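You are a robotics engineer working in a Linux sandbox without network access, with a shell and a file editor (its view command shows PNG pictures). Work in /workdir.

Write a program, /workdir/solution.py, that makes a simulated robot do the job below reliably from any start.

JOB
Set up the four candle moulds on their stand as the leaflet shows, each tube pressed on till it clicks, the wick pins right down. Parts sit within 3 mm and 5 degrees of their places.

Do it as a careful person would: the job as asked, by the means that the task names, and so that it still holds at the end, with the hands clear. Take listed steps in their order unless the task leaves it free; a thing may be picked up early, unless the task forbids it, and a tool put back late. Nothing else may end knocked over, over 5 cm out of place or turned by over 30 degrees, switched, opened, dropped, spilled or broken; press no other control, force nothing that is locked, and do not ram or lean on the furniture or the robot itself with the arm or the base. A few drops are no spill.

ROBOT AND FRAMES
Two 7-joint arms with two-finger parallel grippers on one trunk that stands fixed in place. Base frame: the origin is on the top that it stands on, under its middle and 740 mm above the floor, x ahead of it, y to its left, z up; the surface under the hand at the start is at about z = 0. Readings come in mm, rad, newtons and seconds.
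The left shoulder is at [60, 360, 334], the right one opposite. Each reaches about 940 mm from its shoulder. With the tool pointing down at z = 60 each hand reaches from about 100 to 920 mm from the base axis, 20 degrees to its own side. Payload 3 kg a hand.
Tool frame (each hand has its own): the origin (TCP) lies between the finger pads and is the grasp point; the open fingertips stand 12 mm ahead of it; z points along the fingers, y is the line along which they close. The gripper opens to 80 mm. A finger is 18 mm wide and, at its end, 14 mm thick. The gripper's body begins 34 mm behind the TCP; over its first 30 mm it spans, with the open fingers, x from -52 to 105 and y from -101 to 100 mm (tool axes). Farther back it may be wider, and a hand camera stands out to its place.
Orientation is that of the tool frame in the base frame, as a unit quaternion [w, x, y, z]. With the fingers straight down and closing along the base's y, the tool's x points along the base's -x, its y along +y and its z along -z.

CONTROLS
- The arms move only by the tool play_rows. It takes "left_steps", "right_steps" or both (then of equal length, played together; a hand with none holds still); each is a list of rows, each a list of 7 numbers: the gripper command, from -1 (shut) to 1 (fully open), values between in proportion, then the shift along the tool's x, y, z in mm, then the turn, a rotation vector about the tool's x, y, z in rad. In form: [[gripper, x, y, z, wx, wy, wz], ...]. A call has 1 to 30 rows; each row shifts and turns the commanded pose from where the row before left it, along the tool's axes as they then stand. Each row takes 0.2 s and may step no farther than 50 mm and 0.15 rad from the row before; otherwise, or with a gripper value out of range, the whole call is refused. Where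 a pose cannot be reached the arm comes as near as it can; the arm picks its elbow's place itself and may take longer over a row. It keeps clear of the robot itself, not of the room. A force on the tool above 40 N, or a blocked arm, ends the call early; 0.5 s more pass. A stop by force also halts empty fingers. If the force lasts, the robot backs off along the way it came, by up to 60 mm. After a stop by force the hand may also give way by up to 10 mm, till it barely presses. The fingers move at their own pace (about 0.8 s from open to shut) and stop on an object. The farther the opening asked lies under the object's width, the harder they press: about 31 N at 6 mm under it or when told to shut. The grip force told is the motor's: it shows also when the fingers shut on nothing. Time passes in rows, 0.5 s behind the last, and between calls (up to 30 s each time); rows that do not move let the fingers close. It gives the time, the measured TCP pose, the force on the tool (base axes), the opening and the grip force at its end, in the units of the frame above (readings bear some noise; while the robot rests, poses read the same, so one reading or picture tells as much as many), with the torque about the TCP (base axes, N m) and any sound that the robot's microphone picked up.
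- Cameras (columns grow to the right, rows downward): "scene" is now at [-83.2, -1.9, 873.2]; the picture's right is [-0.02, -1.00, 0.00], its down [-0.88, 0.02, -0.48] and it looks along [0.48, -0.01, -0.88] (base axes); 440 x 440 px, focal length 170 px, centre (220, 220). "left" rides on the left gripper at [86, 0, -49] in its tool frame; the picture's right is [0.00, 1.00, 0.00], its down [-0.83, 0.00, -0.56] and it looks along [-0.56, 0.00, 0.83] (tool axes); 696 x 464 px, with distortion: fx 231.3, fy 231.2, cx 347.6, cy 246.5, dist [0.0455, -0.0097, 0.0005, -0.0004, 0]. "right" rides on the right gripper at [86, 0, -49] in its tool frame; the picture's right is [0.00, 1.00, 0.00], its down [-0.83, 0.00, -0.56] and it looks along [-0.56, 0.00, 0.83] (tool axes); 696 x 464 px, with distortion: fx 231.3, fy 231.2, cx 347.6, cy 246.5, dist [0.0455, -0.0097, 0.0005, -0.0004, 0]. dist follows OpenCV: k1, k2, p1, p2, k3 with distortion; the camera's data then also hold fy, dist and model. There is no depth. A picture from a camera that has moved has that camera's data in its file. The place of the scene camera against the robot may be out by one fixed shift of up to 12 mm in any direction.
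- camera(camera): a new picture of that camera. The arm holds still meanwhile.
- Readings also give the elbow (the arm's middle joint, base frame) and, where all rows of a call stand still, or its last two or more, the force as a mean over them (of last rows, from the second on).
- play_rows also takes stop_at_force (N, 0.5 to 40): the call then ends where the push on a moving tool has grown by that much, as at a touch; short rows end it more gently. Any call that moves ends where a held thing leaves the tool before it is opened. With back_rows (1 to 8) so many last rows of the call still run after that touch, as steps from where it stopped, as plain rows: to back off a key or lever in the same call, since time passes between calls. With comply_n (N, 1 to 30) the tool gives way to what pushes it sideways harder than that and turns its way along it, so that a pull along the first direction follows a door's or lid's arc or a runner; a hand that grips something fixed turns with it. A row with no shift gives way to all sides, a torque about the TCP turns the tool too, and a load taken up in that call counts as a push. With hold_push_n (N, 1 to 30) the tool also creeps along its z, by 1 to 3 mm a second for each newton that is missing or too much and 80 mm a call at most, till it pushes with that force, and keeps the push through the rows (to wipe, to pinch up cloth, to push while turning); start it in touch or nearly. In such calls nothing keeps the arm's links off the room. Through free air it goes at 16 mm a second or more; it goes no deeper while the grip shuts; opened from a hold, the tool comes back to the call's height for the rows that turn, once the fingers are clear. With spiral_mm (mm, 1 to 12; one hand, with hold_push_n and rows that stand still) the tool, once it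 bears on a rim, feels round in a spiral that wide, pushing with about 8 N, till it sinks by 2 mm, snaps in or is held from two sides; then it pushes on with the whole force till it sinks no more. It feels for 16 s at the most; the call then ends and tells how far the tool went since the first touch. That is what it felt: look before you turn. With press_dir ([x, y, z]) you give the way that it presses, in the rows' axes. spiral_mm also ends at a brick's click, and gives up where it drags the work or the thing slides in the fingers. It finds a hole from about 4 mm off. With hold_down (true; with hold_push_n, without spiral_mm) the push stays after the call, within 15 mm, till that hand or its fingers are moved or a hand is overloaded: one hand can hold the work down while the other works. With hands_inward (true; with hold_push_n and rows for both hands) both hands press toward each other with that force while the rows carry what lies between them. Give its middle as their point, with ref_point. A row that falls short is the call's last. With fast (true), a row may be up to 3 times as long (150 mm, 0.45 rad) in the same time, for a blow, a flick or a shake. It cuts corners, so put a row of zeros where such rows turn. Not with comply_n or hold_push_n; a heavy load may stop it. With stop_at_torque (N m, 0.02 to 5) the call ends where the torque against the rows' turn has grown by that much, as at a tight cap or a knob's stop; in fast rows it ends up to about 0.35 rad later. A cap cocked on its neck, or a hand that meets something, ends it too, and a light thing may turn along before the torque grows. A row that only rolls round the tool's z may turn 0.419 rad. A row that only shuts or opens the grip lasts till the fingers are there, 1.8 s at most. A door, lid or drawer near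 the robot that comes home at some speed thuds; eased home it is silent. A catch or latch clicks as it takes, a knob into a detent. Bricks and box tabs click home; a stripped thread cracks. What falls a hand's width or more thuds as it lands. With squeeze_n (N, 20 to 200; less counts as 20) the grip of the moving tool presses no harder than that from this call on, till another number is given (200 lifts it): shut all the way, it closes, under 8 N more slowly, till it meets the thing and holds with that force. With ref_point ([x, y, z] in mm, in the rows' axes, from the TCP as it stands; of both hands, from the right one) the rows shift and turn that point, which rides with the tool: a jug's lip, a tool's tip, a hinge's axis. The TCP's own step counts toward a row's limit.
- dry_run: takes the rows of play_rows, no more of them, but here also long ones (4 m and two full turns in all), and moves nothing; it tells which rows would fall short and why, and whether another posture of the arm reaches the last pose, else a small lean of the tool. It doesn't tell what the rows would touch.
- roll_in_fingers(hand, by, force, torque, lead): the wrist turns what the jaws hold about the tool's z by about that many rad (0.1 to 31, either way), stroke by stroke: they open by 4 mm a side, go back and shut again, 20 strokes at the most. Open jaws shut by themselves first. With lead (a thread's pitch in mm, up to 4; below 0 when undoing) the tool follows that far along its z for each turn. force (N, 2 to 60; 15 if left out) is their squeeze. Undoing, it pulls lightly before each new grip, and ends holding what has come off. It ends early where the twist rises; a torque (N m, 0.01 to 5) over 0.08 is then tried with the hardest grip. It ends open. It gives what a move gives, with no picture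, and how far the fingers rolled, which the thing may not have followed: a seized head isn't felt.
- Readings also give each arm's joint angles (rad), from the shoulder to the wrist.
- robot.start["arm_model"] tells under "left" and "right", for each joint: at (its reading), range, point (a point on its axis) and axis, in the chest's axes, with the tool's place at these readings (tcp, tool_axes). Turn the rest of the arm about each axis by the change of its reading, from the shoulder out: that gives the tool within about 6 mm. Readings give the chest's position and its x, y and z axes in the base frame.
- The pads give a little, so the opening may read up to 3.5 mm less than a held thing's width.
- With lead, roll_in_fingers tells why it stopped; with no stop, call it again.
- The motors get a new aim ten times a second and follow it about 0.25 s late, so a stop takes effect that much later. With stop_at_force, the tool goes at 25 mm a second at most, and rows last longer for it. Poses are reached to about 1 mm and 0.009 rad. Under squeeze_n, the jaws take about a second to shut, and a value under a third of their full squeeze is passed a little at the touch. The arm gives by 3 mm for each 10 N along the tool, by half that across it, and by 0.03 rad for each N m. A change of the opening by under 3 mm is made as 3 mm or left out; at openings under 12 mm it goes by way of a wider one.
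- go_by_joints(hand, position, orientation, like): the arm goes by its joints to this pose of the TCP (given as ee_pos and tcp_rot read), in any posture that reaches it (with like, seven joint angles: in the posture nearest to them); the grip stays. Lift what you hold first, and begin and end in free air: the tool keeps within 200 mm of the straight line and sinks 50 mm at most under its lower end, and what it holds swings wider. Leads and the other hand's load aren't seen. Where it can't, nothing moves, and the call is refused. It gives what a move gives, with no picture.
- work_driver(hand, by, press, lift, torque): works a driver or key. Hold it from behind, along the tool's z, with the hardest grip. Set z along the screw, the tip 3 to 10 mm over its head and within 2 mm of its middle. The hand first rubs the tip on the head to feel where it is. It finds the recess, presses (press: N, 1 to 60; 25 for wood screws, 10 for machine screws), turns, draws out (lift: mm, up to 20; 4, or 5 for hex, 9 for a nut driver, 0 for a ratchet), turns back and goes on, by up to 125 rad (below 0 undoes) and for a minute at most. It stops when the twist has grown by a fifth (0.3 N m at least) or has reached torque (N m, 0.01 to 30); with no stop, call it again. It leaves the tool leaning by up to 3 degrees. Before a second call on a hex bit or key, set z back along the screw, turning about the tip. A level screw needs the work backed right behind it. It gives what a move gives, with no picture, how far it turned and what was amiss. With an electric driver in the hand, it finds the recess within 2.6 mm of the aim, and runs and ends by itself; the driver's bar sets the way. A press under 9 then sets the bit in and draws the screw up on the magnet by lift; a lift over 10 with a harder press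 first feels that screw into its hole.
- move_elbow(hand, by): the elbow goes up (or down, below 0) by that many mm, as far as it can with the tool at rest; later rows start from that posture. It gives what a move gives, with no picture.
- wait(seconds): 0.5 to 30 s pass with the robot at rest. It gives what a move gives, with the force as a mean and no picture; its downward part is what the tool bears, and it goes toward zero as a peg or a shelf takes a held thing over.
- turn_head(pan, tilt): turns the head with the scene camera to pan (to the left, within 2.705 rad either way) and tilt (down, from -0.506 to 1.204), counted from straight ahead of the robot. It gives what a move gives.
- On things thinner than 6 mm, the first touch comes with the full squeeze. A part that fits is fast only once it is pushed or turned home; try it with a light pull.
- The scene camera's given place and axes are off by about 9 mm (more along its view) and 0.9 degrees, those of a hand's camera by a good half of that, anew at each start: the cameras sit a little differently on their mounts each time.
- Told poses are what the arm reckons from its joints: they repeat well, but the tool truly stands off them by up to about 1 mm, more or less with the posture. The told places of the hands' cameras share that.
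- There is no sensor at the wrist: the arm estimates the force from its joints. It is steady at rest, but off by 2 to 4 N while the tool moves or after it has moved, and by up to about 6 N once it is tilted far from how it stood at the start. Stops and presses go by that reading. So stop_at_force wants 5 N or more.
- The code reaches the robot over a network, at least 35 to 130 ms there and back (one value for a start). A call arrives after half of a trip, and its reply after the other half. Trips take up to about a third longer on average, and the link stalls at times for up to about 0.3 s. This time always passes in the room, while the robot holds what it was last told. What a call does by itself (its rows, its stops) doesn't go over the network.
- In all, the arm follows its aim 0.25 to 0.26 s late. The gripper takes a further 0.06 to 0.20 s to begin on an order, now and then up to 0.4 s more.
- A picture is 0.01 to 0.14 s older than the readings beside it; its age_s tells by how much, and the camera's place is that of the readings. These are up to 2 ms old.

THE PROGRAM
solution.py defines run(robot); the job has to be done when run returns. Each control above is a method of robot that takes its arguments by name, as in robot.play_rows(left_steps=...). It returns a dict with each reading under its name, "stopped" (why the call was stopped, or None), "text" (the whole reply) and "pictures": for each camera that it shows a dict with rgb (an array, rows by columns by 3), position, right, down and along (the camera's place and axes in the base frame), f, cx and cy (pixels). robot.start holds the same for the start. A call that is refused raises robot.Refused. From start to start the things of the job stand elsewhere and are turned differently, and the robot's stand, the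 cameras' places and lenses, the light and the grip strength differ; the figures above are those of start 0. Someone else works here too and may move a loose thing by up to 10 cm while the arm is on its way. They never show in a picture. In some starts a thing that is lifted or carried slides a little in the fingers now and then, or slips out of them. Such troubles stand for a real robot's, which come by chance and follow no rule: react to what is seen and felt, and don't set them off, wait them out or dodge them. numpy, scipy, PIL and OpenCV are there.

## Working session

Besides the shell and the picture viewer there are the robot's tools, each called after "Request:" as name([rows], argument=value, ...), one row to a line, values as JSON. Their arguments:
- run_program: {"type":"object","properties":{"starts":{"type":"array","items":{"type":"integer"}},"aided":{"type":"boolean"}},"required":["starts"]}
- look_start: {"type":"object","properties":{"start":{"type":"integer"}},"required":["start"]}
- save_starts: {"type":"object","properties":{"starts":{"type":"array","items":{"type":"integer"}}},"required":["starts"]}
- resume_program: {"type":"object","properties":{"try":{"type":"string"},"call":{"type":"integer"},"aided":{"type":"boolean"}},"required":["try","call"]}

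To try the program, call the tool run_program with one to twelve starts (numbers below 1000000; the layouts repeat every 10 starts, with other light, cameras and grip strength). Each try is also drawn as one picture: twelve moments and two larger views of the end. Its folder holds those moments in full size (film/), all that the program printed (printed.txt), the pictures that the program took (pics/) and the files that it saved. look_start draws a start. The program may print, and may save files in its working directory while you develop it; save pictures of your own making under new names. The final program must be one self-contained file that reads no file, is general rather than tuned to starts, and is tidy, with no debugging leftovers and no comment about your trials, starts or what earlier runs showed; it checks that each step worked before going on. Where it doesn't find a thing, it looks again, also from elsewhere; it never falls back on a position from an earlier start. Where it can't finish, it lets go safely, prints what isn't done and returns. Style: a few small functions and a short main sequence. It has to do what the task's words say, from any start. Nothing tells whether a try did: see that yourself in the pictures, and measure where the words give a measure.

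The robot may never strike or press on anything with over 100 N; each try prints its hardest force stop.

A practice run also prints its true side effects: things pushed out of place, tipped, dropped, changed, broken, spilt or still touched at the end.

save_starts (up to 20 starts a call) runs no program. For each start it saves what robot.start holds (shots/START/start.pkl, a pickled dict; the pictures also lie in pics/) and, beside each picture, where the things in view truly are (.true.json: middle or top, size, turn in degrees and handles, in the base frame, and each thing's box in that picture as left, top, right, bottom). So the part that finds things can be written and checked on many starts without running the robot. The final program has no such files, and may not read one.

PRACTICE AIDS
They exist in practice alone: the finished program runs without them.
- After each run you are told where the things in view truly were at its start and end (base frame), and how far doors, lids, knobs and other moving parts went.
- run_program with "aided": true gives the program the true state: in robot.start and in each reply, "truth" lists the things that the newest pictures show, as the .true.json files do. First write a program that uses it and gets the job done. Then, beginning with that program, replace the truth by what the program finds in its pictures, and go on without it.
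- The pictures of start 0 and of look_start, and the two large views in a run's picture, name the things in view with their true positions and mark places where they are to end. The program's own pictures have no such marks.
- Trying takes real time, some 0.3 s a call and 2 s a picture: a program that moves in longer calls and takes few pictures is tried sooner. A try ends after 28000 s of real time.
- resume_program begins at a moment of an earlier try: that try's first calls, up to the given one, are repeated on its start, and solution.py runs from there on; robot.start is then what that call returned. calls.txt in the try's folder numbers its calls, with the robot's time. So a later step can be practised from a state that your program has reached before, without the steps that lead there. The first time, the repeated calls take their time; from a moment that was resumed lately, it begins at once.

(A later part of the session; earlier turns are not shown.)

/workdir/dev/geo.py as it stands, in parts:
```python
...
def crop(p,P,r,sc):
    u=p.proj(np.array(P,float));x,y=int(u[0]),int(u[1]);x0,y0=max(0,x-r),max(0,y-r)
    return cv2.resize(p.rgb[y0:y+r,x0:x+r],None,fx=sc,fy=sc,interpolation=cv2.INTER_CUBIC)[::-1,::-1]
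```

```bash
cd /workdir; cmp solution.py runs/057_start190/solution.py && echo same; python - <<'E'
import glob, os
from PIL import Image, ImageDraw
tiles=[]
for s in range(190,200):
    d=f'runs/057_start{s}'
    f=sorted(glob.glob(d+'/film/*.png'))[-1]
    im=Image.open(f).convert('RGB')
    a=im.crop((260,150,390,240)).resize((390,270),Image.LANCZOS)
    ImageDraw.Draw(a).text((4,4),str(s),fill=(255,0,0))
    tiles.append(a)
W=Image.new('RGB',(390*4,270*3),'white')
for i,t in enumerate(tiles): W.paste(t,((i%4)*390,(i//4)*270))
W.save('v/end057.png')
tiles=[]
for s in range(190,200):
    d=f'runs/057_start{s}'
    p=sorted(glob.glob(d+'/pics/*.png'), key=lambda p:int(os.path.basename(p).split('_')[0]))
    p=[q for q in p if 'scene' not in q]
    im=Image.open(p[-1]).convert('RGB').resize((390,260))
    ImageDraw.Draw(im).text((4,4),str(s)+' '+os.path.basename(p[-1]),fill=(255,0,0))
    tiles.append(im)
W=Image.new('RGB',(390*4,260*3),'white')
for i,t in enumerate(tiles): W.paste(t,((i%4)*390,(i//4)*260))
W.save('v/last057.png')
E
grep -n -iE "left the tool|thud" runs/057_start190/calls.txt | cut -c1-200 | head; for s in 190 191 192 193 194 195 196 197 198 199; do echo $s $(grep -ci snap runs/057_start$s/calls.txt); done; head -5 runs/057_start190/calls.txt | cut -c1-200
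```

```text
same
190 0
191 0
192 0
193 0
194 0
195 0
196 0
197 0
198 0
199 0
1 0.8 s play_rows
2 1.6 s play_rows
3 2.4 s play_rows
4 3.1 s play_rows
5 3.9 s play_rows
```

View /workdir/v/end057.png

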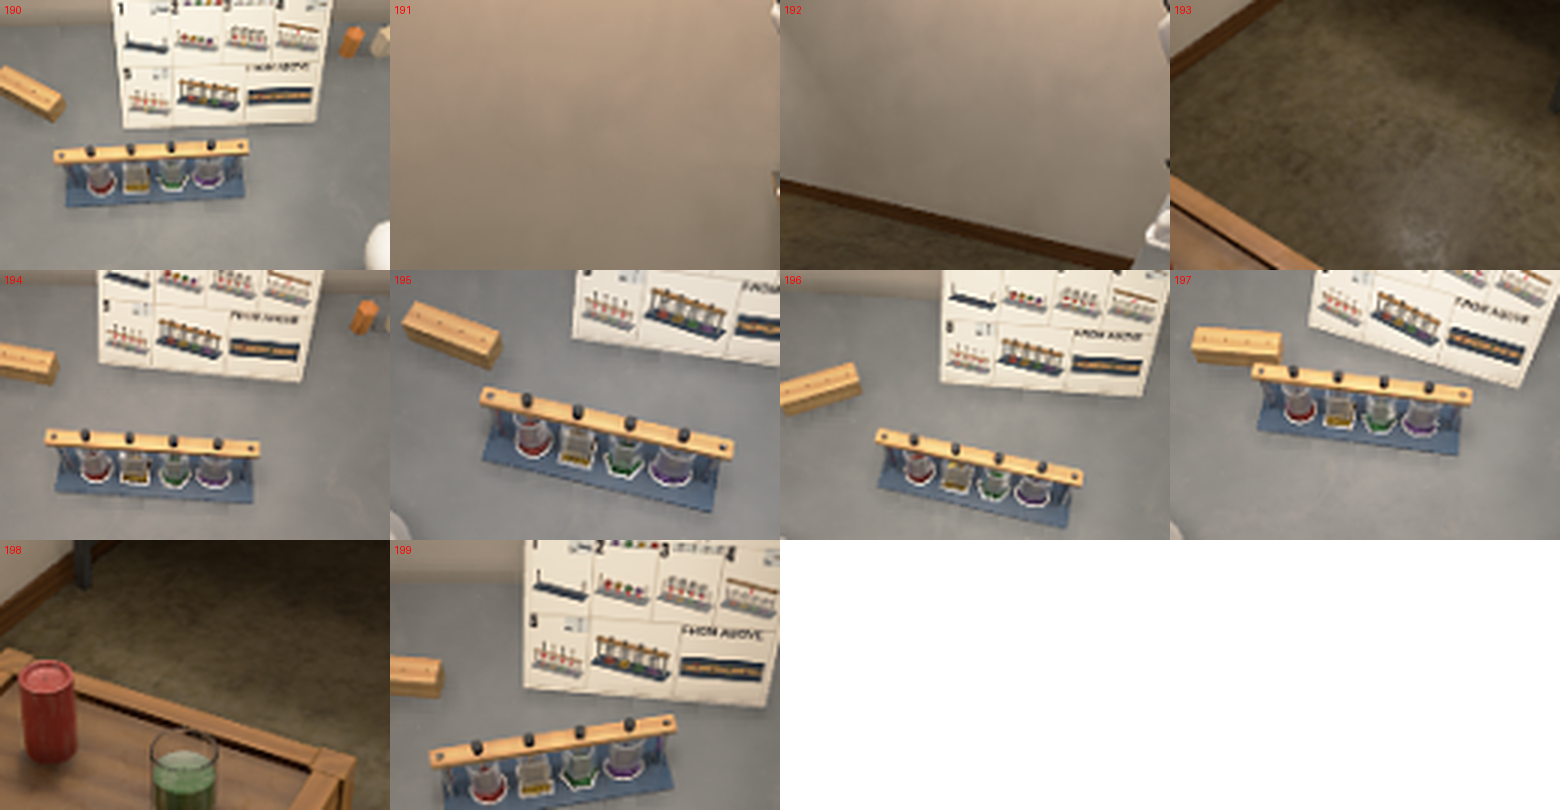

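View /workdir/v/last057.png

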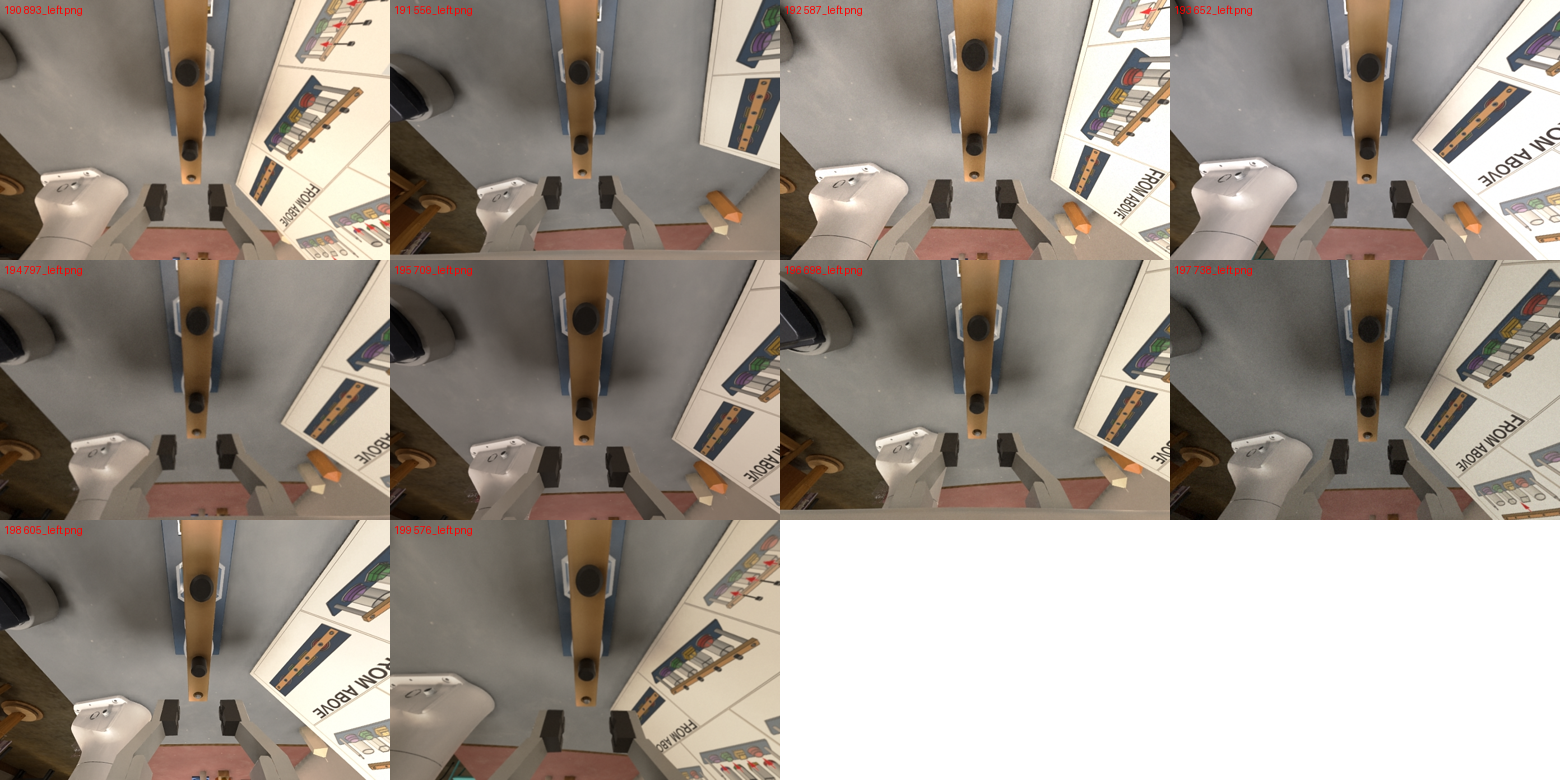

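```bash
cd /workdir; python - <<'E'
import glob, os
from PIL import Image, ImageDraw
tiles=[]
for s in (191,192,193,198):
    d=f'runs/057_start{s}'
    im=Image.open(d+'/film.png').convert('RGB'); print(im.size)
    w,h=im.size
    a=im.crop((0,int(h*0.55),w,h)); a=a.resize((780,int(780*a.size[1]/a.size[0])),Image.LANCZOS)
    ImageDraw.Draw(a).text((4,4),str(s),fill=(255,0,0))
    tiles.append(a)
w,h=tiles[0].size
W=Image.new('RGB',(w*2,h*2),'white')
for i,t in enumerate(tiles): W.paste(t,((i%2)*w,(i//2)*h))
W.save('v/end057b.png')
# the check picture after each of the first two pins
tiles=[]
for s in (191,192,193,198):
    d=f'runs/057_start{s}'
    p=sorted(glob.glob(d+'/pics/*.png'), key=lambda p:int(os.path.basename(p).split('_')[0]))
    p=[q for q in p if 'scene' not in q]
    for k in (-16,-11,-6,-1):
        im=Image.open(p[k]).convert('RGB').resize((390,260))
        ImageDraw.Draw(im).text((4,4),str(s)+' '+os.path.basename(p[k]),fill=(255,0,0))
        tiles.append(im)
W=Image.new('RGB',(390*4,260*4),'white')
for i,t in enumerate(tiles): W.paste(t,((i%4)*390,(i//4)*260))
W.save('v/pins057.png')
E
```

```text
(1280, 1000)
(1280, 1000)
(1280, 1000)
(1280, 1000)
```

View /workdir/v/end057b.png

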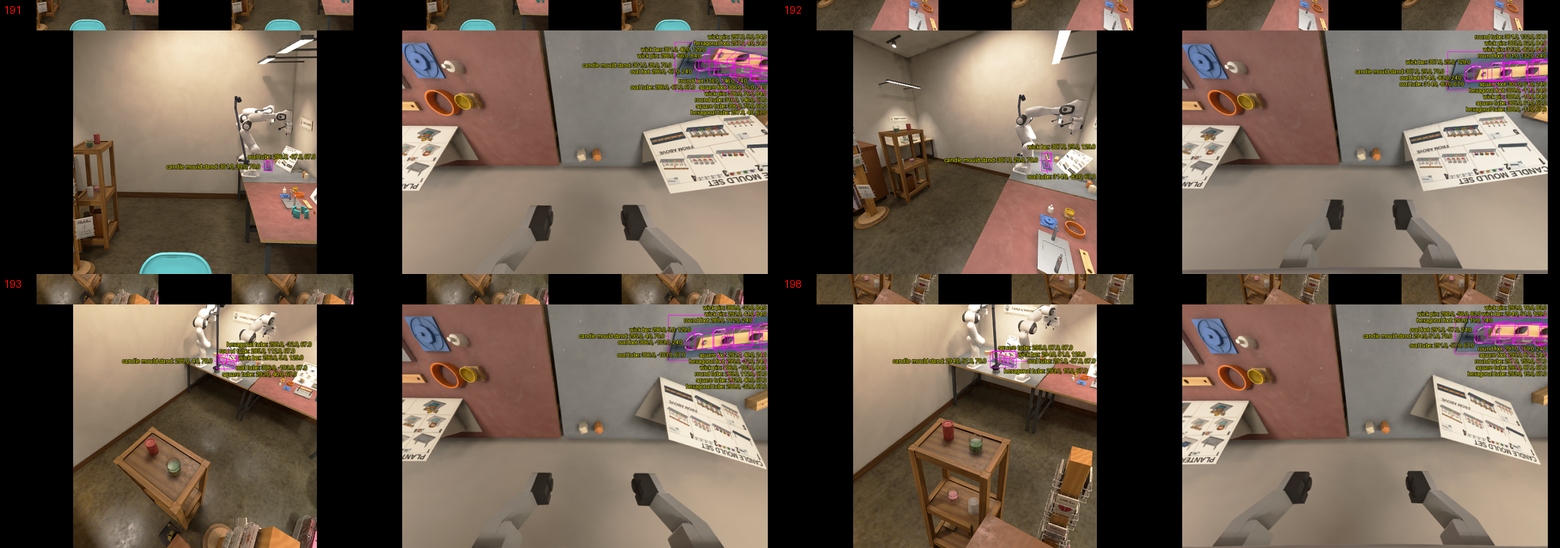

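View /workdir/v/pins057.png

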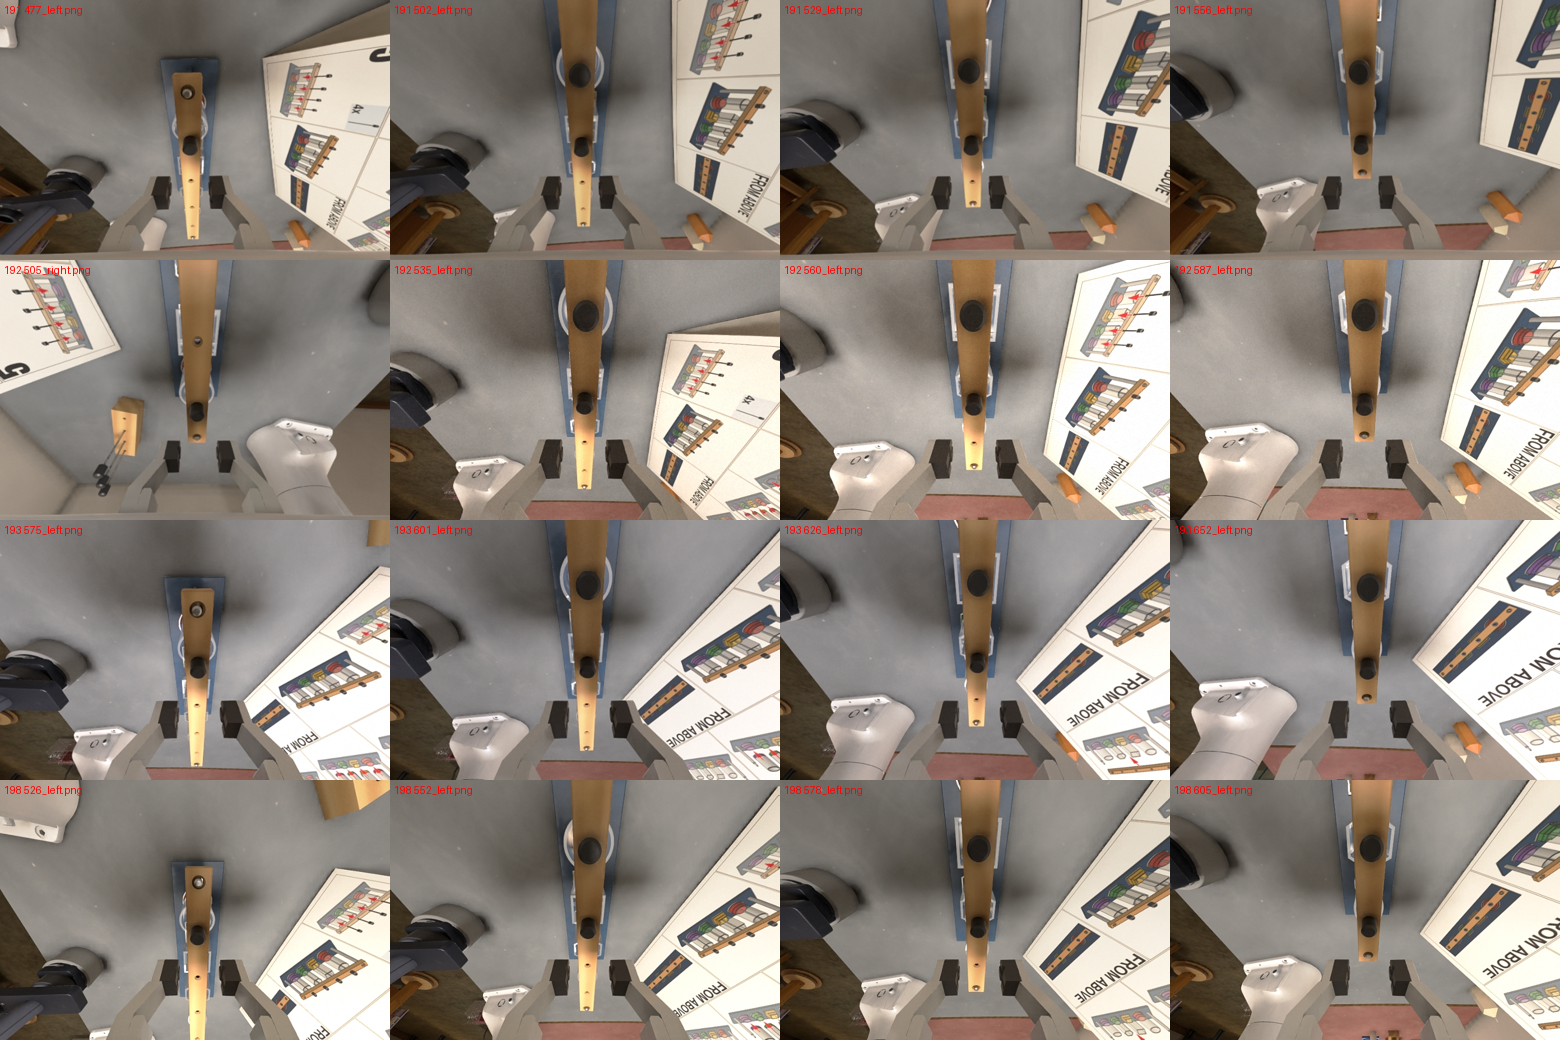

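```bash
cd /workdir; cat runs/057_start190/printed.txt; python - <<'E'
import glob, os
from PIL import Image, ImageDraw
d='runs/057_start190'
p=sorted(glob.glob(d+'/pics/*.png'), key=lambda p:int(os.path.basename(p).split('_')[0]))
print(' '.join(os.path.basename(q)[:-4].replace('_left','L').replace('_right','R') for q in p))
E
```

```text
Trouble: a part slipped out of the left hand.
Trouble: a part slipped out of the left hand.
All four moulds are set up.
000_scene 000L 000R 021L 026L 034L 037L 042L 055R 059R 066R 070R 075R 092L 094L 104L 106L 112L 130R 132R 143R 145R 153R 167L 170L 191L 195L 202L 205L 209L 220R 223R 230R 233R 237R 255R 257R 266R 268R 273R 290L 292L 303L 305L 310L 363L 365L 374L 376L 398R 400R 410R 412R 438L 440L 449L 452L 508L 510L 533L 536L 542L 545L 549L 560R 564R 570R 573R 578R 627L 629L 701R 712R 714R 723R 725R 776L 778L 786L 788L 793L 800L 802L 810L 812L 817L 825L 827L 835L 837L 842L 849L 851L 859L 861L 867L 875L 877L 886L 888L 893L
```

Request:
run_program(starts=[200,201,202,203,204,205,206,207,208,209])

```text
start 200: the program ran to its end; ended at 718 s after 618 calls; force stops 0; side effects: none; picture: runs/058_start200/film.png
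truly, at the start (base frame, mm): candle mould stand middle [322.0, 34.0, 70.0], turned -88.0 degrees; round foot middle [466.0, 178.0, 13.0], turned -63.0 degrees; square foot middle [297.0, 291.0, 13.0], turned -84.0 degrees; hexagonal foot middle [345.0, 366.0, 13.0], turned -77.0 degrees; oval foot middle [412.0, 369.0, 13.0], turned -86.0 degrees; wick bar middle [203.0, 129.0, 7.0], turned -95.0 degrees; wick pin middle [564.0, 365.0, 77.0], turned -122.0 degrees; wick pin middle [543.0, 331.0, 77.0], turned -122.0 degrees; wick pin middle [522.0, 296.0, 77.0], turned -122.0 degrees; wick pin middle [501.0, 262.0, 77.0], turned -122.0 degrees; round tube middle [192.0, -282.0, 40.0], turned -105.0 degrees; square tube middle [365.0, -338.0, 40.0], turned -111.0 degrees; hexagonal tube middle [227.0, -177.0, 40.0], turned -87.0 degrees; oval tube middle [246.0, -287.0, 40.0], turned -84.0 degrees; leaflet middle [552.0, -106.0, 133.0], turned -89.0 degrees; pin block middle [531.0, 313.0, 25.0], turned -122.0 degrees
truly, at the end (base frame, mm): candle mould stand middle [322.0, 34.0, 70.0], turned -88.0 degrees; round foot middle [317.0, 142.0, 24.0], turned 146.0 degrees; square foot middle [321.0, 69.0, 24.0], turned -88.0 degrees; hexagonal foot middle [323.0, -3.0, 24.0], turned -148.0 degrees; oval foot middle [326.0, -74.0, 24.0], turned -86.0 degrees; wick bar middle [322.0, 34.0, 129.0], turned -88.0 degrees; wick pin middle [326.0, -75.0, 83.0], turned 93.0 degrees; wick pin middle [322.0, -3.0, 83.0], turned -88.0 degrees; wick pin middle [320.0, 69.0, 83.0], turned -88.0 degrees; round tube middle [317.0, 142.0, 67.0], turned -150.0 degrees; square tube middle [321.0, 69.0, 67.0], turned 2.0 degrees; hexagonal tube middle [323.0, -3.0, 67.0],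 turned -148.0 degrees; oval tube middle [326.0, -74.0, 67.0], turned -88.0 degrees
All four moulds are set up.

start 201: the program ran to its end; ended at 681 s after 594 calls; force stops 0; side effects: none; picture: runs/058_start201/film.png
truly, at the start (base frame, mm): candle mould stand middle [301.0, 39.0, 70.0], turned -98.0 degrees; round foot middle [363.0, 272.0, 13.0], turned -105.0 degrees; square foot middle [257.0, 264.0, 13.0], turned -95.0 degrees; hexagonal foot middle [352.0, 385.0, 13.0], turned -109.0 degrees; oval foot middle [255.0, 397.0, 13.0], turned -107.0 degrees; wick pin middle [471.0, 410.0, 77.0], turned -87.0 degrees; wick pin middle [473.0, 370.0, 77.0], turned -88.0 degrees; wick pin middle [475.0, 330.0, 77.0], turned -87.0 degrees; wick pin middle [477.0, 290.0, 77.0], turned -87.0 degrees; round tube middle [146.0, -242.0, 40.0], turned -71.0 degrees; square tube middle [452.0, -275.0, 40.0], turned -98.0 degrees; hexagonal tube middle [276.0, -227.0, 40.0], turned -103.0 degrees; oval tube middle [365.0, -220.0, 40.0], turned -113.0 degrees; leaflet middle [588.0, 21.0, 133.0], turned -76.0 degrees; pin block middle [473.0, 349.0, 25.0], turned -87.0 degrees
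truly, at the end (base frame, mm): candle mould stand middle [301.0, 39.0, 70.0], turned -98.0 degrees; round foot middle [316.0, 146.0, 24.0], turned -176.0 degrees; square foot middle [306.0, 75.0, 24.0], turned -98.0 degrees; hexagonal foot middle [297.0, 4.0, 24.0], turned 142.0 degrees; oval foot middle [288.0, -68.0, 24.0], turned -98.0 degrees; wick bar middle [302.0, 39.0, 129.0], turned -98.0 degrees; wick pin middle [288.0, -67.0, 83.0], turned -97.0 degrees; wick pin middle [297.0, 3.0, 83.0], turned -98.0 degrees; wick pin middle [306.0, 76.0, 83.0], turned -97.0 degrees; round tube middle [316.0, 146.0, 67.0], turned 170.0 degrees; square tube middle [306.0, 75.0, 67.0], turned -98.0 degrees; hexagonal tube middle [297.0, 4.0, 67.0], turned -158.0 degrees; oval tube middle [288.0, -68.0, 67.0], turned -98.0 degrees
Trouble: the square tube was not seen.
All four moulds are set up.

start 202: the program ran to its end; ended at 629 s after 538 calls; force stops 0; side effects: none; picture: runs/058_start202/film.png
truly, at the start (base frame, mm): candle mould stand middle [307.0, 25.0, 70.0], turned -87.0 degrees; round foot middle [351.0, 264.0, 13.0], turned -104.0 degrees; hexagonal foot middle [347.0, 364.0, 13.0], turned -76.0 degrees; wick pin middle [477.0, 359.0, 77.0], turned -103.0 degrees; wick pin middle [468.0, 320.0, 77.0], turned -103.0 degrees; wick pin middle [459.0, 281.0, 77.0], turned -103.0 degrees; wick pin middle [450.0, 242.0, 77.0], turned -103.0 degrees; round tube middle [207.0, -250.0, 40.0], turned -121.0 degrees; square tube middle [368.0, -354.0, 40.0], turned -84.0 degrees; hexagonal tube middle [296.0, -221.0, 40.0], turned -96.0 degrees; leaflet middle [584.0, -72.0, 133.0], turned -76.0 degrees; pin block middle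 [463.0, 300.0, 25.0], turned -103.0 degrees
truly, at the end (base frame, mm): candle mould stand middle [307.0, 25.0, 70.0], turned -87.0 degrees; round foot middle [301.0, 133.0, 24.0], turned -78.0 degrees; square foot middle [306.0, 60.0, 24.0], turned -87.0 degrees; hexagonal foot middle [309.0, -11.0, 24.0], turned -147.0 degrees; oval foot middle [313.0, -83.0, 24.0], turned -86.0 degrees; wick bar middle [308.0, 25.0, 129.0], turned -87.0 degrees; wick pin middle [314.0, -82.0, 84.0], turned -87.0 degrees; wick pin middle [310.0, -10.0, 84.0], turned -86.0 degrees; wick pin middle [306.0, 61.0, 84.0], turned -86.0 degrees; round tube middle [301.0, 133.0, 67.0], turned 134.0 degrees; square tube middle [306.0, 60.0, 67.0], turned 3.0 degrees; hexagonal tube middle [309.0, -11.0, 67.0], turned -26.0 degrees; oval tube middle [313.0, -83.0, 67.0], turned 93.0 degrees
All four moulds are set up.

start 203: the program ran to its end; ended at 861 s after 761 calls; force stops 0; side effects: none; picture: runs/058_start203/film.png
truly, at the start (base frame, mm): candle mould stand middle [295.0, 4.0, 70.0], turned -84.0 degrees; round foot middle [367.0, 261.0, 13.0], turned -105.0 degrees; hexagonal foot middle [368.0, 382.0, 13.0], turned -125.0 degrees; oval foot middle [267.0, 342.0, 13.0], turned -117.0 degrees; wick bar middle [168.0, -20.0, 7.0], turned -80.0 degrees; wick pin middle [461.0, 369.0, 77.0], turned -55.0 degrees; wick pin middle [483.0, 336.0, 77.0], turned -55.0 degrees; wick pin middle [506.0, 303.0, 77.0], turned -55.0 degrees; wick pin middle [529.0, 270.0, 77.0], turned -55.0 degrees; square tube middle [348.0, -346.0, 40.0], turned -98.0 degrees; leaflet middle [578.0, -11.0, 133.0], turned -108.0 degrees; pin block middle [495.0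, 318.0, 25.0], turned -55.0 degrees
truly, at the end (base frame, mm): candle mould stand middle [295.0, 4.0, 70.0], turned -84.0 degrees; round foot middle [284.0, 112.0, 24.0], turned -138.0 degrees; square foot middle [291.0, 40.0, 24.0], turned -84.0 degrees; hexagonal foot middle [298.0, -31.0, 24.0], turned 156.0 degrees; oval foot middle [305.0, -104.0, 24.0], turned -85.0 degrees; wick bar middle [294.0, 4.0, 129.0], turned -84.0 degrees; wick pin middle [291.0, 40.0, 83.0], turned -84.0 degrees; wick pin middle [298.0, -32.0, 83.0], turned -84.0 degrees; wick pin middle [305.0, -104.0, 83.0], turned -100.0 degrees; round tube middle [284.0, 112.0, 67.0], turned -156.0 degrees; square tube middle [291.0, 40.0, 67.0], turned 6.0 degrees; hexagonal tube middle [298.0, -31.0, 67.0], turned -144.0 degrees; oval tube middle [305.0, -104.0, 67.0], turned -84.0 degrees
Trouble: a part slipped out of the right hand.
Trouble: a part slipped out of the left hand.
All four moulds are set up.

start 204: the program ran to its end; ended at 718 s after 713 calls; force stops 0; side effects: none; picture: runs/058_start204/film.png
truly, at the start (base frame, mm): candle mould stand middle [292.0, 49.0, 70.0], turned -92.0 degrees; round foot middle [376.0, 285.0, 13.0], turned -74.0 degrees; square foot middle [152.0, 247.0, 13.0], turned -124.0 degrees; hexagonal foot middle [423.0, 365.0, 13.0], turned -100.0 degrees; oval foot middle [190.0, 341.0, 13.0], turned -83.0 degrees; wick bar middle [186.0, 11.0, 7.0], turned -86.0 degrees; wick pin middle [530.0, 406.0, 77.0], turned -100.0 degrees; wick pin middle [523.0, 367.0, 77.0], turned -100.0 degrees; wick pin middle [516.0, 327.0, 77.0], turned -100.0 degrees; wick pin middle [509.0, 288.0, 77.0], turned -100.0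 degrees; round tube middle [170.0, -292.0, 40.0], turned -113.0 degrees; square tube middle [438.0, -239.0, 40.0], turned -126.0 degrees; hexagonal tube middle [259.0, -184.0, 40.0], turned -79.0 degrees; oval tube middle [443.0, -153.0, 40.0], turned -126.0 degrees; hexagonal candle middle [660.0, -380.0, 41.0], turned -90.0 degrees; square candle middle [660.0, -460.0, 41.0], turned -70.0 degrees
truly, at the end (base frame, mm): candle mould stand middle [292.0, 49.0, 70.0], turned -92.0 degrees; round foot middle [295.0, 156.0, 24.0], turned -39.0 degrees; square foot middle [293.0, 85.0, 24.0], turned 179.0 degrees; hexagonal foot middle [291.0, 13.0, 24.0], turned -152.0 degrees; oval foot middle [289.0, -59.0, 24.0], turned -92.0 degrees; wick bar middle [293.0, 50.0, 129.0], turned -92.0 degrees; wick pin middle [290.0, -58.0, 84.0], turned -92.0 degrees; wick pin middle [292.0, 13.0, 84.0], turned -92.0 degrees; round tube middle [295.0, 156.0, 67.0], turned 165.0 degrees; square tube middle [293.0, 85.0, 67.0], turned -91.0 degrees; hexagonal tube middle [291.0, 13.0, 67.0], turned -92.0 degrees; oval tube middle [289.0, -59.0, 67.0], turned -91.0 degrees
All four moulds are set up.

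start 205: the program ran to its end; ended at 689 s after 681 calls; force stops 0; side effects: none; picture: runs/058_start205/film.png
truly, at the start (base frame, mm): candle mould stand middle [265.0, 39.0, 70.0], turned -94.0 degrees; round foot middle [311.0, 288.0, 13.0], turned -92.0 degrees; square foot middle [222.0, 287.0, 13.0], turned -72.0 degrees; hexagonal foot middle [314.0, 397.0, 13.0], turned -74.0 degrees; oval foot middle [214.0, 405.0, 13.0], turned -118.0 degrees; wick bar middle [141.0, 56.0, 7.0], turned -97.0 degrees; wick pin middle [451.0, 377.0, 77.0], turned -104.0 degrees; wick pin middle [442.0, 339.0, 77.0], turned -104.0 degrees; wick pin middle [432.0, 300.0, 77.0], turned -104.0 degrees; wick pin middle [423.0, 261.0, 77.0], turned -104.0 degrees; round tube middle [296.0, -308.0, 40.0], turned -107.0 degrees; square tube middle [409.0, -276.0, 40.0], turned -85.0 degrees; hexagonal tube middle [185.0, -210.0, 40.0], turned -123.0 degrees; oval tube middle [335.0, -206.0, 40.0], turned -84.0 degrees; leaflet middle [575.0, -87.0, 133.0], turned -90.0 degrees; pin block middle [436.0, 318.0, 25.0], turned -104.0 degrees
truly, at the end (base frame, mm): candle mould stand middle [265.0, 39.0, 70.0], turned -94.0 degrees; round foot middle [273.0, 147.0, 24.0], turned -86.0 degrees; square foot middle [268.0, 76.0, 24.0], turned 86.0 degrees; hexagonal foot middle [263.0, 4.0, 24.0], turned -154.0 degrees; oval foot middle [257.0, -68.0, 24.0], turned -94.0 degrees; wick bar middle [265.0, 40.0, 129.0], turned -94.0 degrees; wick pin middle [257.0, -68.0, 84.0], turned -94.0 degrees; wick pin middle [263.0, 4.0, 84.0], turned -94.0 degrees; round tube middle [273.0, 147.0, 67.0], turned -179.0 degrees; square tube middle [268.0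, 76.0, 67.0], turned -4.0 degrees; hexagonal tube middle [263.0, 4.0, 67.0], turned -154.0 degrees; oval tube middle [257.0, -68.0, 67.0], turned -94.0 degrees
All four moulds are set up.

start 206: the program ran to its end; ended at 667 s after 660 calls; force stops 0; side effects: none; picture: runs/058_start206/film.png
truly, at the start (base frame, mm): candle mould stand middle [257.0, 0.0, 70.0], turned -99.0 degrees; round foot middle [301.0, 253.0, 13.0], turned -77.0 degrees; square foot middle [223.0, 276.0, 13.0], turned -112.0 degrees; hexagonal foot middle [318.0, 345.0, 13.0], turned -85.0 degrees; oval foot middle [145.0, 243.0, 13.0], turned -59.0 degrees; wick bar middle [133.0, -51.0, 7.0], turned -94.0 degrees; wick pin middle [405.0, 385.0, 77.0], turned -65.0 degrees; wick pin middle [422.0, 349.0, 77.0], turned -65.0 degrees; wick pin middle [439.0, 313.0, 77.0], turned -65.0 degrees; wick pin middle [456.0, 277.0, 77.0], turned -65.0 degrees; round tube middle [186.0, -297.0, 40.0], turned -102.0 degrees; square tube middle [419.0, -338.0, 40.0], turned -119.0 degrees; hexagonal tube middle [233.0, -252.0, 40.0], turned -81.0 degrees; oval tube middle [406.0, -217.0, 40.0], turned -109.0 degrees; leaflet middle [575.0, -122.0, 133.0], turned -90.0 degrees; pin block middle [430.0, 330.0, 25.0], turned -65.0 degrees
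truly, at the end (base frame, mm): candle mould stand middle [257.0, 0.0, 70.0], turned -99.0 degrees; round foot middle [272.0, 107.0, 24.0], turned -55.0 degrees; square foot middle [262.0, 36.0, 24.0], turned 171.0 degrees; hexagonal foot middle [252.0, -35.0, 24.0], turned -99.0 degrees; oval foot middle [241.0, -106.0, 24.0], turned 81.0 degrees; wick bar middle [257.0, 0.0, 129.0], turned 81.0 degrees; wick pin middle [262.0, 36.0, 83.0], turned -99.0 degrees; wick pin middle [252.0, -36.0, 83.0], turned -99.0 degrees; wick pin middle [241.0, -106.0, 83.0], turned -114.0 degrees; round tube middle [272.0, 107.0, 67.0], turned -164.0 degrees; square tube middle [262.0, 36.0, 67.0], turned -99.0 degrees; hexagonal tube middle [252.0, -35.0, 67.0], turned -159.0 degrees; oval tube middle [241.0, -106.0, 67.0], turned -99.0 degrees
All four moulds are set up.

start 207: the program ran to its end; ended at 1210 s after 1026 calls; force stops 0; side effects: none; picture: runs/058_start207/film.png
truly, at the start (base frame, mm): candle mould stand middle [331.0, 21.0, 70.0], turned -94.0 degrees; round foot middle [373.0, 267.0, 13.0], turned -81.0 degrees; square foot middle [299.0, 264.0, 13.0], turned -57.0 degrees; hexagonal foot middle [370.0, 354.0, 13.0], turned -75.0 degrees; oval foot middle [252.0, 395.0, 13.0], turned -96.0 degrees; wick bar middle [213.0, 127.0, 7.0], turned -88.0 degrees; wick pin middle [455.0, 319.0, 77.0], turned -91.0 degrees; wick pin middle [455.0, 279.0, 77.0], turned -91.0 degrees; wick pin middle [454.0, 239.0, 77.0], turned -91.0 degrees; wick pin middle [453.0, 199.0, 77.0], turned -91.0 degrees; round tube middle [226.0, -329.0, 40.0], turned -97.0 degrees; square tube middle [349.0, -300.0, 40.0], turned -96.0 degrees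; hexagonal tube middle [202.0, -243.0, 40.0], turned -116.0 degrees; oval tube middle [329.0, -208.0, 40.0], turned -96.0 degrees; leaflet middle [563.0, -93.0, 133.0], turned -106.0 degrees; pin block middle [453.0, 258.0, 25.0], turned -91.0 degrees
truly, at the end (base frame, mm): candle mould stand middle [331.0, 21.0, 70.0], turned -94.0 degrees; round foot middle [338.0, 128.0, 24.0], turned 1.0 degrees; square foot middle [334.0, 57.0, 24.0], turned -4.0 degrees; hexagonal foot middle [328.0, -15.0, 24.0], turned -34.0 degrees; oval foot middle [323.0, -87.0, 24.0], turned -95.0 degrees; wick bar middle [331.0, 20.0, 129.0], turned -94.0 degrees; wick pin middle [323.0, -88.0, 84.0], turned -79.0 degrees; wick pin middle [328.0, -16.0, 84.0], turned -65.0 degrees; wick pin middle [333.0, 56.0, 84.0], turned -94.0 degrees; round tube middle [338.0, 128.0, 67.0], turned 107.0 degrees; square tube middle [334.0, 57.0, 67.0], turned -4.0 degrees; hexagonal tube middle [328.0, -15.0, 67.0], turned -154.0 degrees; oval tube middle [323.0, -87.0, 67.0], turned 87.0 degrees
Trouble: a part slipped out of the right hand.
Trouble: a part slipped out of the left hand.
Trouble: a part slipped out of the left hand.
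Trouble: a part slipped out of the left hand.
Trouble: the oval tube was not seen.
All four moulds are set up.

start 208: the program ran to its end; ended at 752 s after 670 calls; force stops 0; side effects: none; picture: runs/058_start208/film.png
truly, at the start (base frame, mm): candle mould stand middle [294.0, 51.0, 70.0], turned -92.0 degrees; round foot middle [363.0, 297.0, 13.0], turned -97.0 degrees; square foot middle [283.0, 329.0, 13.0], turned -59.0 degrees; hexagonal foot middle [371.0, 418.0, 13.0], turned -85.0 degrees; oval foot middle [197.0, 369.0, 13.0], turned -102.0 degrees; wick bar middle [170.0, 40.0, 7.0], turned -77.0 degrees; wick pin middle [447.0, 410.0, 77.0], turned -55.0 degrees; wick pin middle [470.0, 378.0, 77.0], turned -55.0 degrees; wick pin middle [493.0, 345.0, 77.0], turned -55.0 degrees; wick pin middle [516.0, 312.0, 77.0], turned -55.0 degrees; round tube middle [236.0, -306.0, 40.0], turned -123.0 degrees; square tube middle [348.0, -299.0, 40.0], turned -69.0 degrees; hexagonal tube middle [196.0, -189.0, 40.0], turned -74.0 degrees; oval tube middle [305.0, -175.0, 40.0], turned -87.0 degrees; leaflet middle [573.0, -22.0, 133.0], turned -108.0 degrees; pin block middle [481.0, 360.0, 25.0], turned -55.0 degrees
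truly, at the end (base frame, mm): candle mould stand middle [294.0, 51.0, 70.0], turned -92.0 degrees; round foot middle [297.0, 159.0, 24.0], turned -74.0 degrees; square foot middle [295.0, 88.0, 24.0], turned -92.0 degrees; hexagonal foot middle [292.0, 16.0, 24.0], turned -152.0 degrees; oval foot middle [290.0, -56.0, 24.0], turned -92.0 degrees; wick bar middle [294.0, 51.0, 129.0], turned -92.0 degrees; wick pin middle [292.0, 16.0, 83.0], turned -93.0 degrees; wick pin middle [290.0, -56.0, 83.0], turned -107.0 degrees; round tube middle [297.0, 159.0, 67.0], turned -176.0 degrees; square tube middle [295.0, 88.0, 67.0], turned -2.0 degrees; hexagonal tube middle [292.0, 16.0, 67.0], turned 28.0 degrees; oval tube middle [290.0, -56.0, 67.0], turned 88.0 degrees
Trouble: a part slipped out of the left hand.
All four moulds are set up.

start 209: the program ran to its end; ended at 643 s after 572 calls; force stops 0; side effects: none; picture: runs/058_start209/film.png
truly, at the start (base frame, mm): candle mould stand middle [324.0, 18.0, 70.0], turned -80.0 degrees; round foot middle [467.0, 173.0, 13.0], turned -76.0 degrees; square foot middle [175.0, 228.0, 13.0], turned -66.0 degrees; hexagonal foot middle [382.0, 301.0, 13.0], turned -91.0 degrees; oval foot middle [287.0, 252.0, 13.0], turned -104.0 degrees; wick bar middle [158.0, -22.0, 7.0], turned -99.0 degrees; wick pin middle [518.0, 364.0, 77.0], turned -95.0 degrees; wick pin middle [515.0, 324.0, 77.0], turned -95.0 degrees; wick pin middle [511.0, 284.0, 77.0], turned -95.0 degrees; wick pin middle [507.0, 244.0, 77.0], turned -95.0 degrees; round tube middle [238.0, -352.0, 40.0], turned -106.0 degrees; square tube middle [350.0, -314.0, 40.0], turned -54.0 degrees; hexagonal tube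 middle [249.0, -223.0, 40.0], turned -64.0 degrees; oval tube middle [416.0, -216.0, 40.0], turned -79.0 degrees; leaflet middle [576.0, -138.0, 133.0], turned -95.0 degrees; pin block middle [512.0, 303.0, 25.0], turned -95.0 degrees
truly, at the end (base frame, mm): candle mould stand middle [324.0, 18.0, 70.0], turned -80.0 degrees; round foot middle [305.0, 124.0, 24.0], turned -29.0 degrees; square foot middle [318.0, 53.0, 24.0], turned -80.0 degrees; hexagonal foot middle [331.0, -18.0, 24.0], turned -140.0 degrees; oval foot middle [342.0, -90.0, 24.0], turned -80.0 degrees; wick bar middle [324.0, 18.0, 129.0], turned -80.0 degrees; wick pin middle [342.0, -88.0, 84.0], turned -80.0 degrees; wick pin middle [330.0, -17.0, 84.0], turned -80.0 degrees; wick pin middle [318.0, 54.0, 84.0], turned -80.0 degrees; round tube middle [305.0, 124.0, 67.0], turned -155.0 degrees; square tube middle [318.0, 53.0, 67.0], turned 100.0 degrees; hexagonal tube middle [331.0, -18.0, 67.0], turned 40.0 degrees; oval tube middle [342.0, -90.0, 67.0], turned -80.0 degrees
All four moulds are set up.
```

```bash
cd /workdir; cmp solution.py runs/058_start200/solution.py && echo same; python - <<'E'
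import glob, os
from PIL import Image, ImageDraw
tiles=[]
for s in range(200,210):
    d=f'runs/058_start{s}'
    p=sorted(glob.glob(d+'/pics/*.png'), key=lambda p:int(os.path.basename(p).split('_')[0]))
    p=[q for q in p if 'scene' not in q]
    for k in (-16,-11,-6,-1):
        im=Image.open(p[k]).convert('RGB').crop((248,40,448,360)).resize((150,240))
        ImageDraw.Draw(im).text((4,4),str(s)+' '+os.path.basename(p[k])[:-4],fill=(255,0,0))
        tiles.append(im)
W=Image.new('RGB',(150*12,240*4),'white')
for i,t in enumerate(tiles): W.paste(t,((i%12)*150,(i//12)*240))
W.save('v/pins058.png')
for s in (201,207):
    d=f'runs/058_start{s}'
    p=sorted(glob.glob(d+'/pics/*.png'), key=lambda p:int(os.path.basename(p).split('_')[0]))
    print(s,' '.join(os.path.basename(q)[:-4].replace('_left','L').replace('_right','R') for q in p))
E
```

```text
same
201 000_scene 000L 000R 020L 025L 032L 035L 040L 055R 058R 066R 069R 074R 091L 093L 103L 105L 111L 128R 131R 139R 141R 149R 162L 164L 175L 177L 185L 222L 224L 232L 245L 247L 259L 261L 266L 299R 301R 310R 312R 331R 333R 348L 351L 357L 361L 365L 378R 381R 387R 390R 394R 411R 413R 423R 425R 453L 455L 463L 465L 484R 486R 494R 496R 507R 510R 518R 520R 525R 538L 540L 548L 550L 555L 563L 565L 573L 575L 580L 589L 591L 600L 602L 607L 615L 617L 627L 629L 634L
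207 000_scene 000L 000R 020L 025L 032L 036L 041L 055R 059R 067R 071R 076R 095R 098R 108R 110R 115R 163R 166R 193L 196L 202L 205L 209L 221R 226R 232R 236R 240R 257R 260R 268R 270R 278R 291L 293L 312L 316L 322L 325L 329L 342R 346R 353R 356R 360R 375L 377L 387L 389L 396L 435L 437L 445L 456L 458L 470L 472L 477L 494L 496L 504L 506L 515L 518L 541R 543R 551R 553R 579L 581L 602L 605L 611L 614L 618L 631R 634R 640R 643R 647R 697L 699L 720L 726L 728L 799R 809R 811R 820R 822R 842L 856L 859L 865L 868L 872L 884R 888R 894R 897R 901R 918L 921L 930L 932L 958R 960R 968R 970R 975R 981R 983R 990R 992R 997R 1011L 1013L 1021L 1023L 1028L 1035L 1037L 1045L 1047L 1052L 1060L 1062L 1071L 1073L 1078L
```

View /workdir/v/pins058.png

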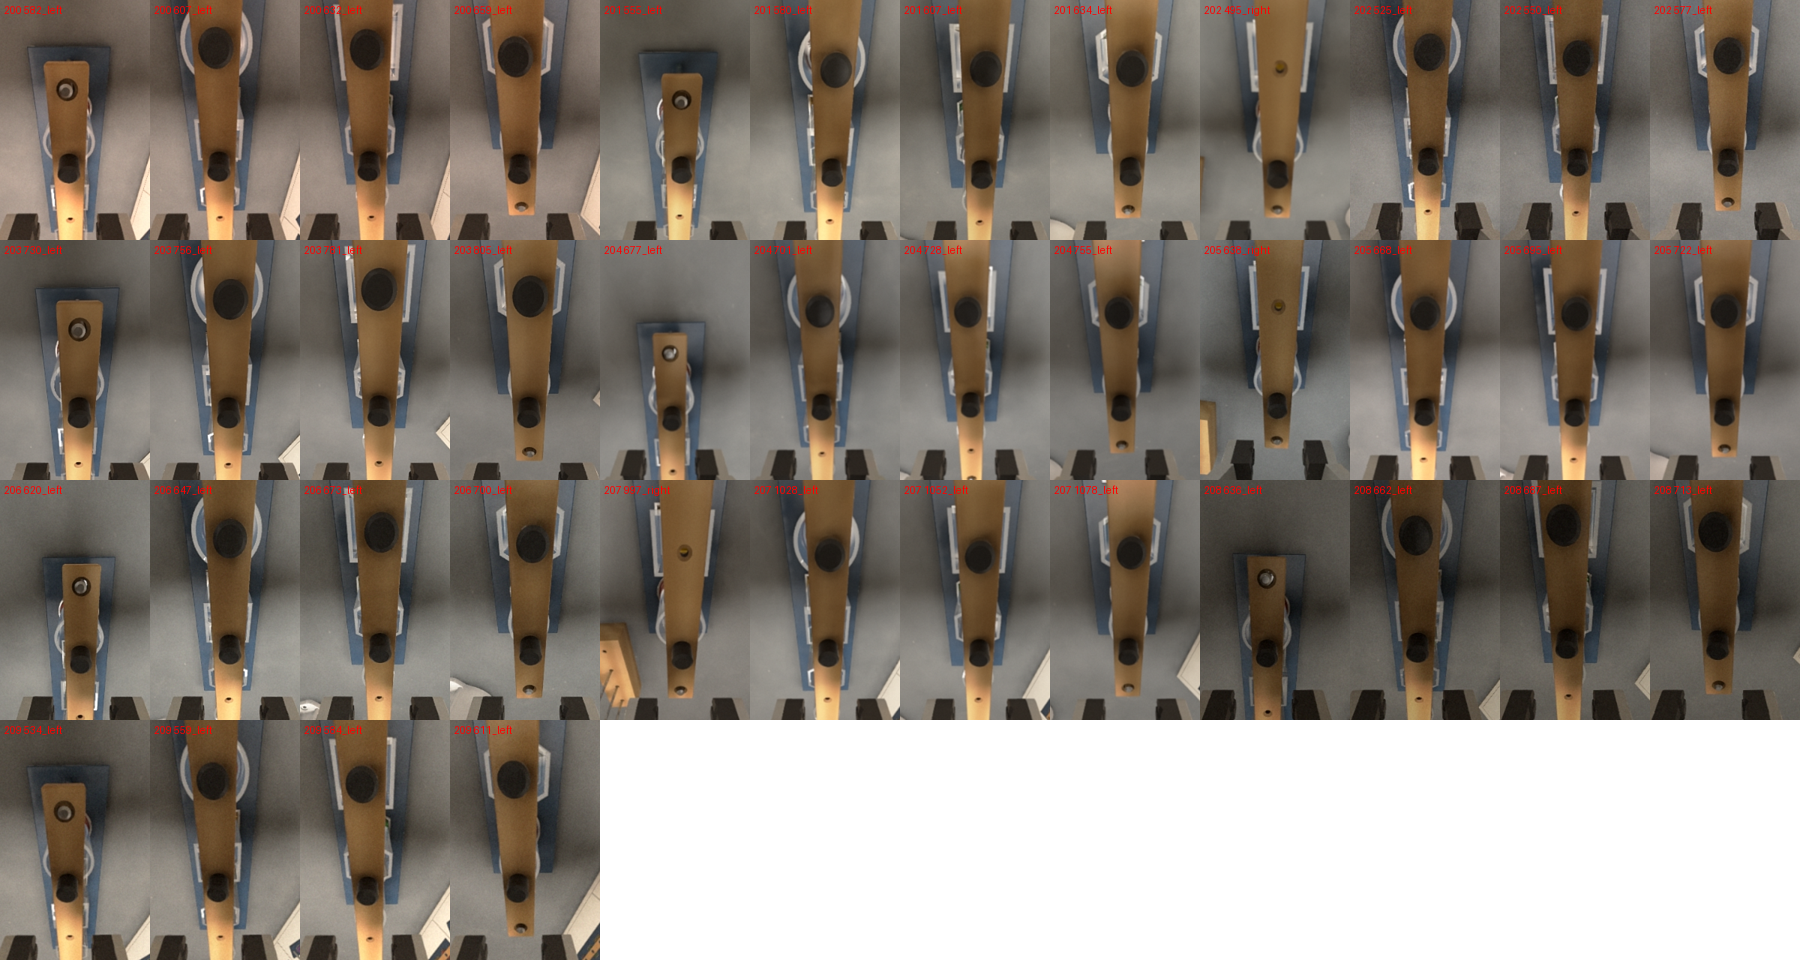

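```bash
cd /workdir; python - <<'E'
from PIL import Image, ImageDraw
items=[(201,'331_right'),(201,'333_right'),(201,'411_right'),(207,'820_right'),(207,'822_right'),(207,'842_left'),(207,'918_left'),(207,'921_left'),(207,'618_left')]
W=Image.new('RGB',(520*3,347*3),'white')
for i,(s,n) in enumerate(items):
    im=Image.open(f'runs/058_start{s}/pics/{n}.png').convert('RGB').resize((520,347))
    ImageDraw.Draw(im).text((4,4),f'{s} {n}',fill=(255,0,0))
    W.paste(im,((i%3)*520,(i//3)*347))
W.save('v/ns058.png')
E
```

```text
(no output)
```

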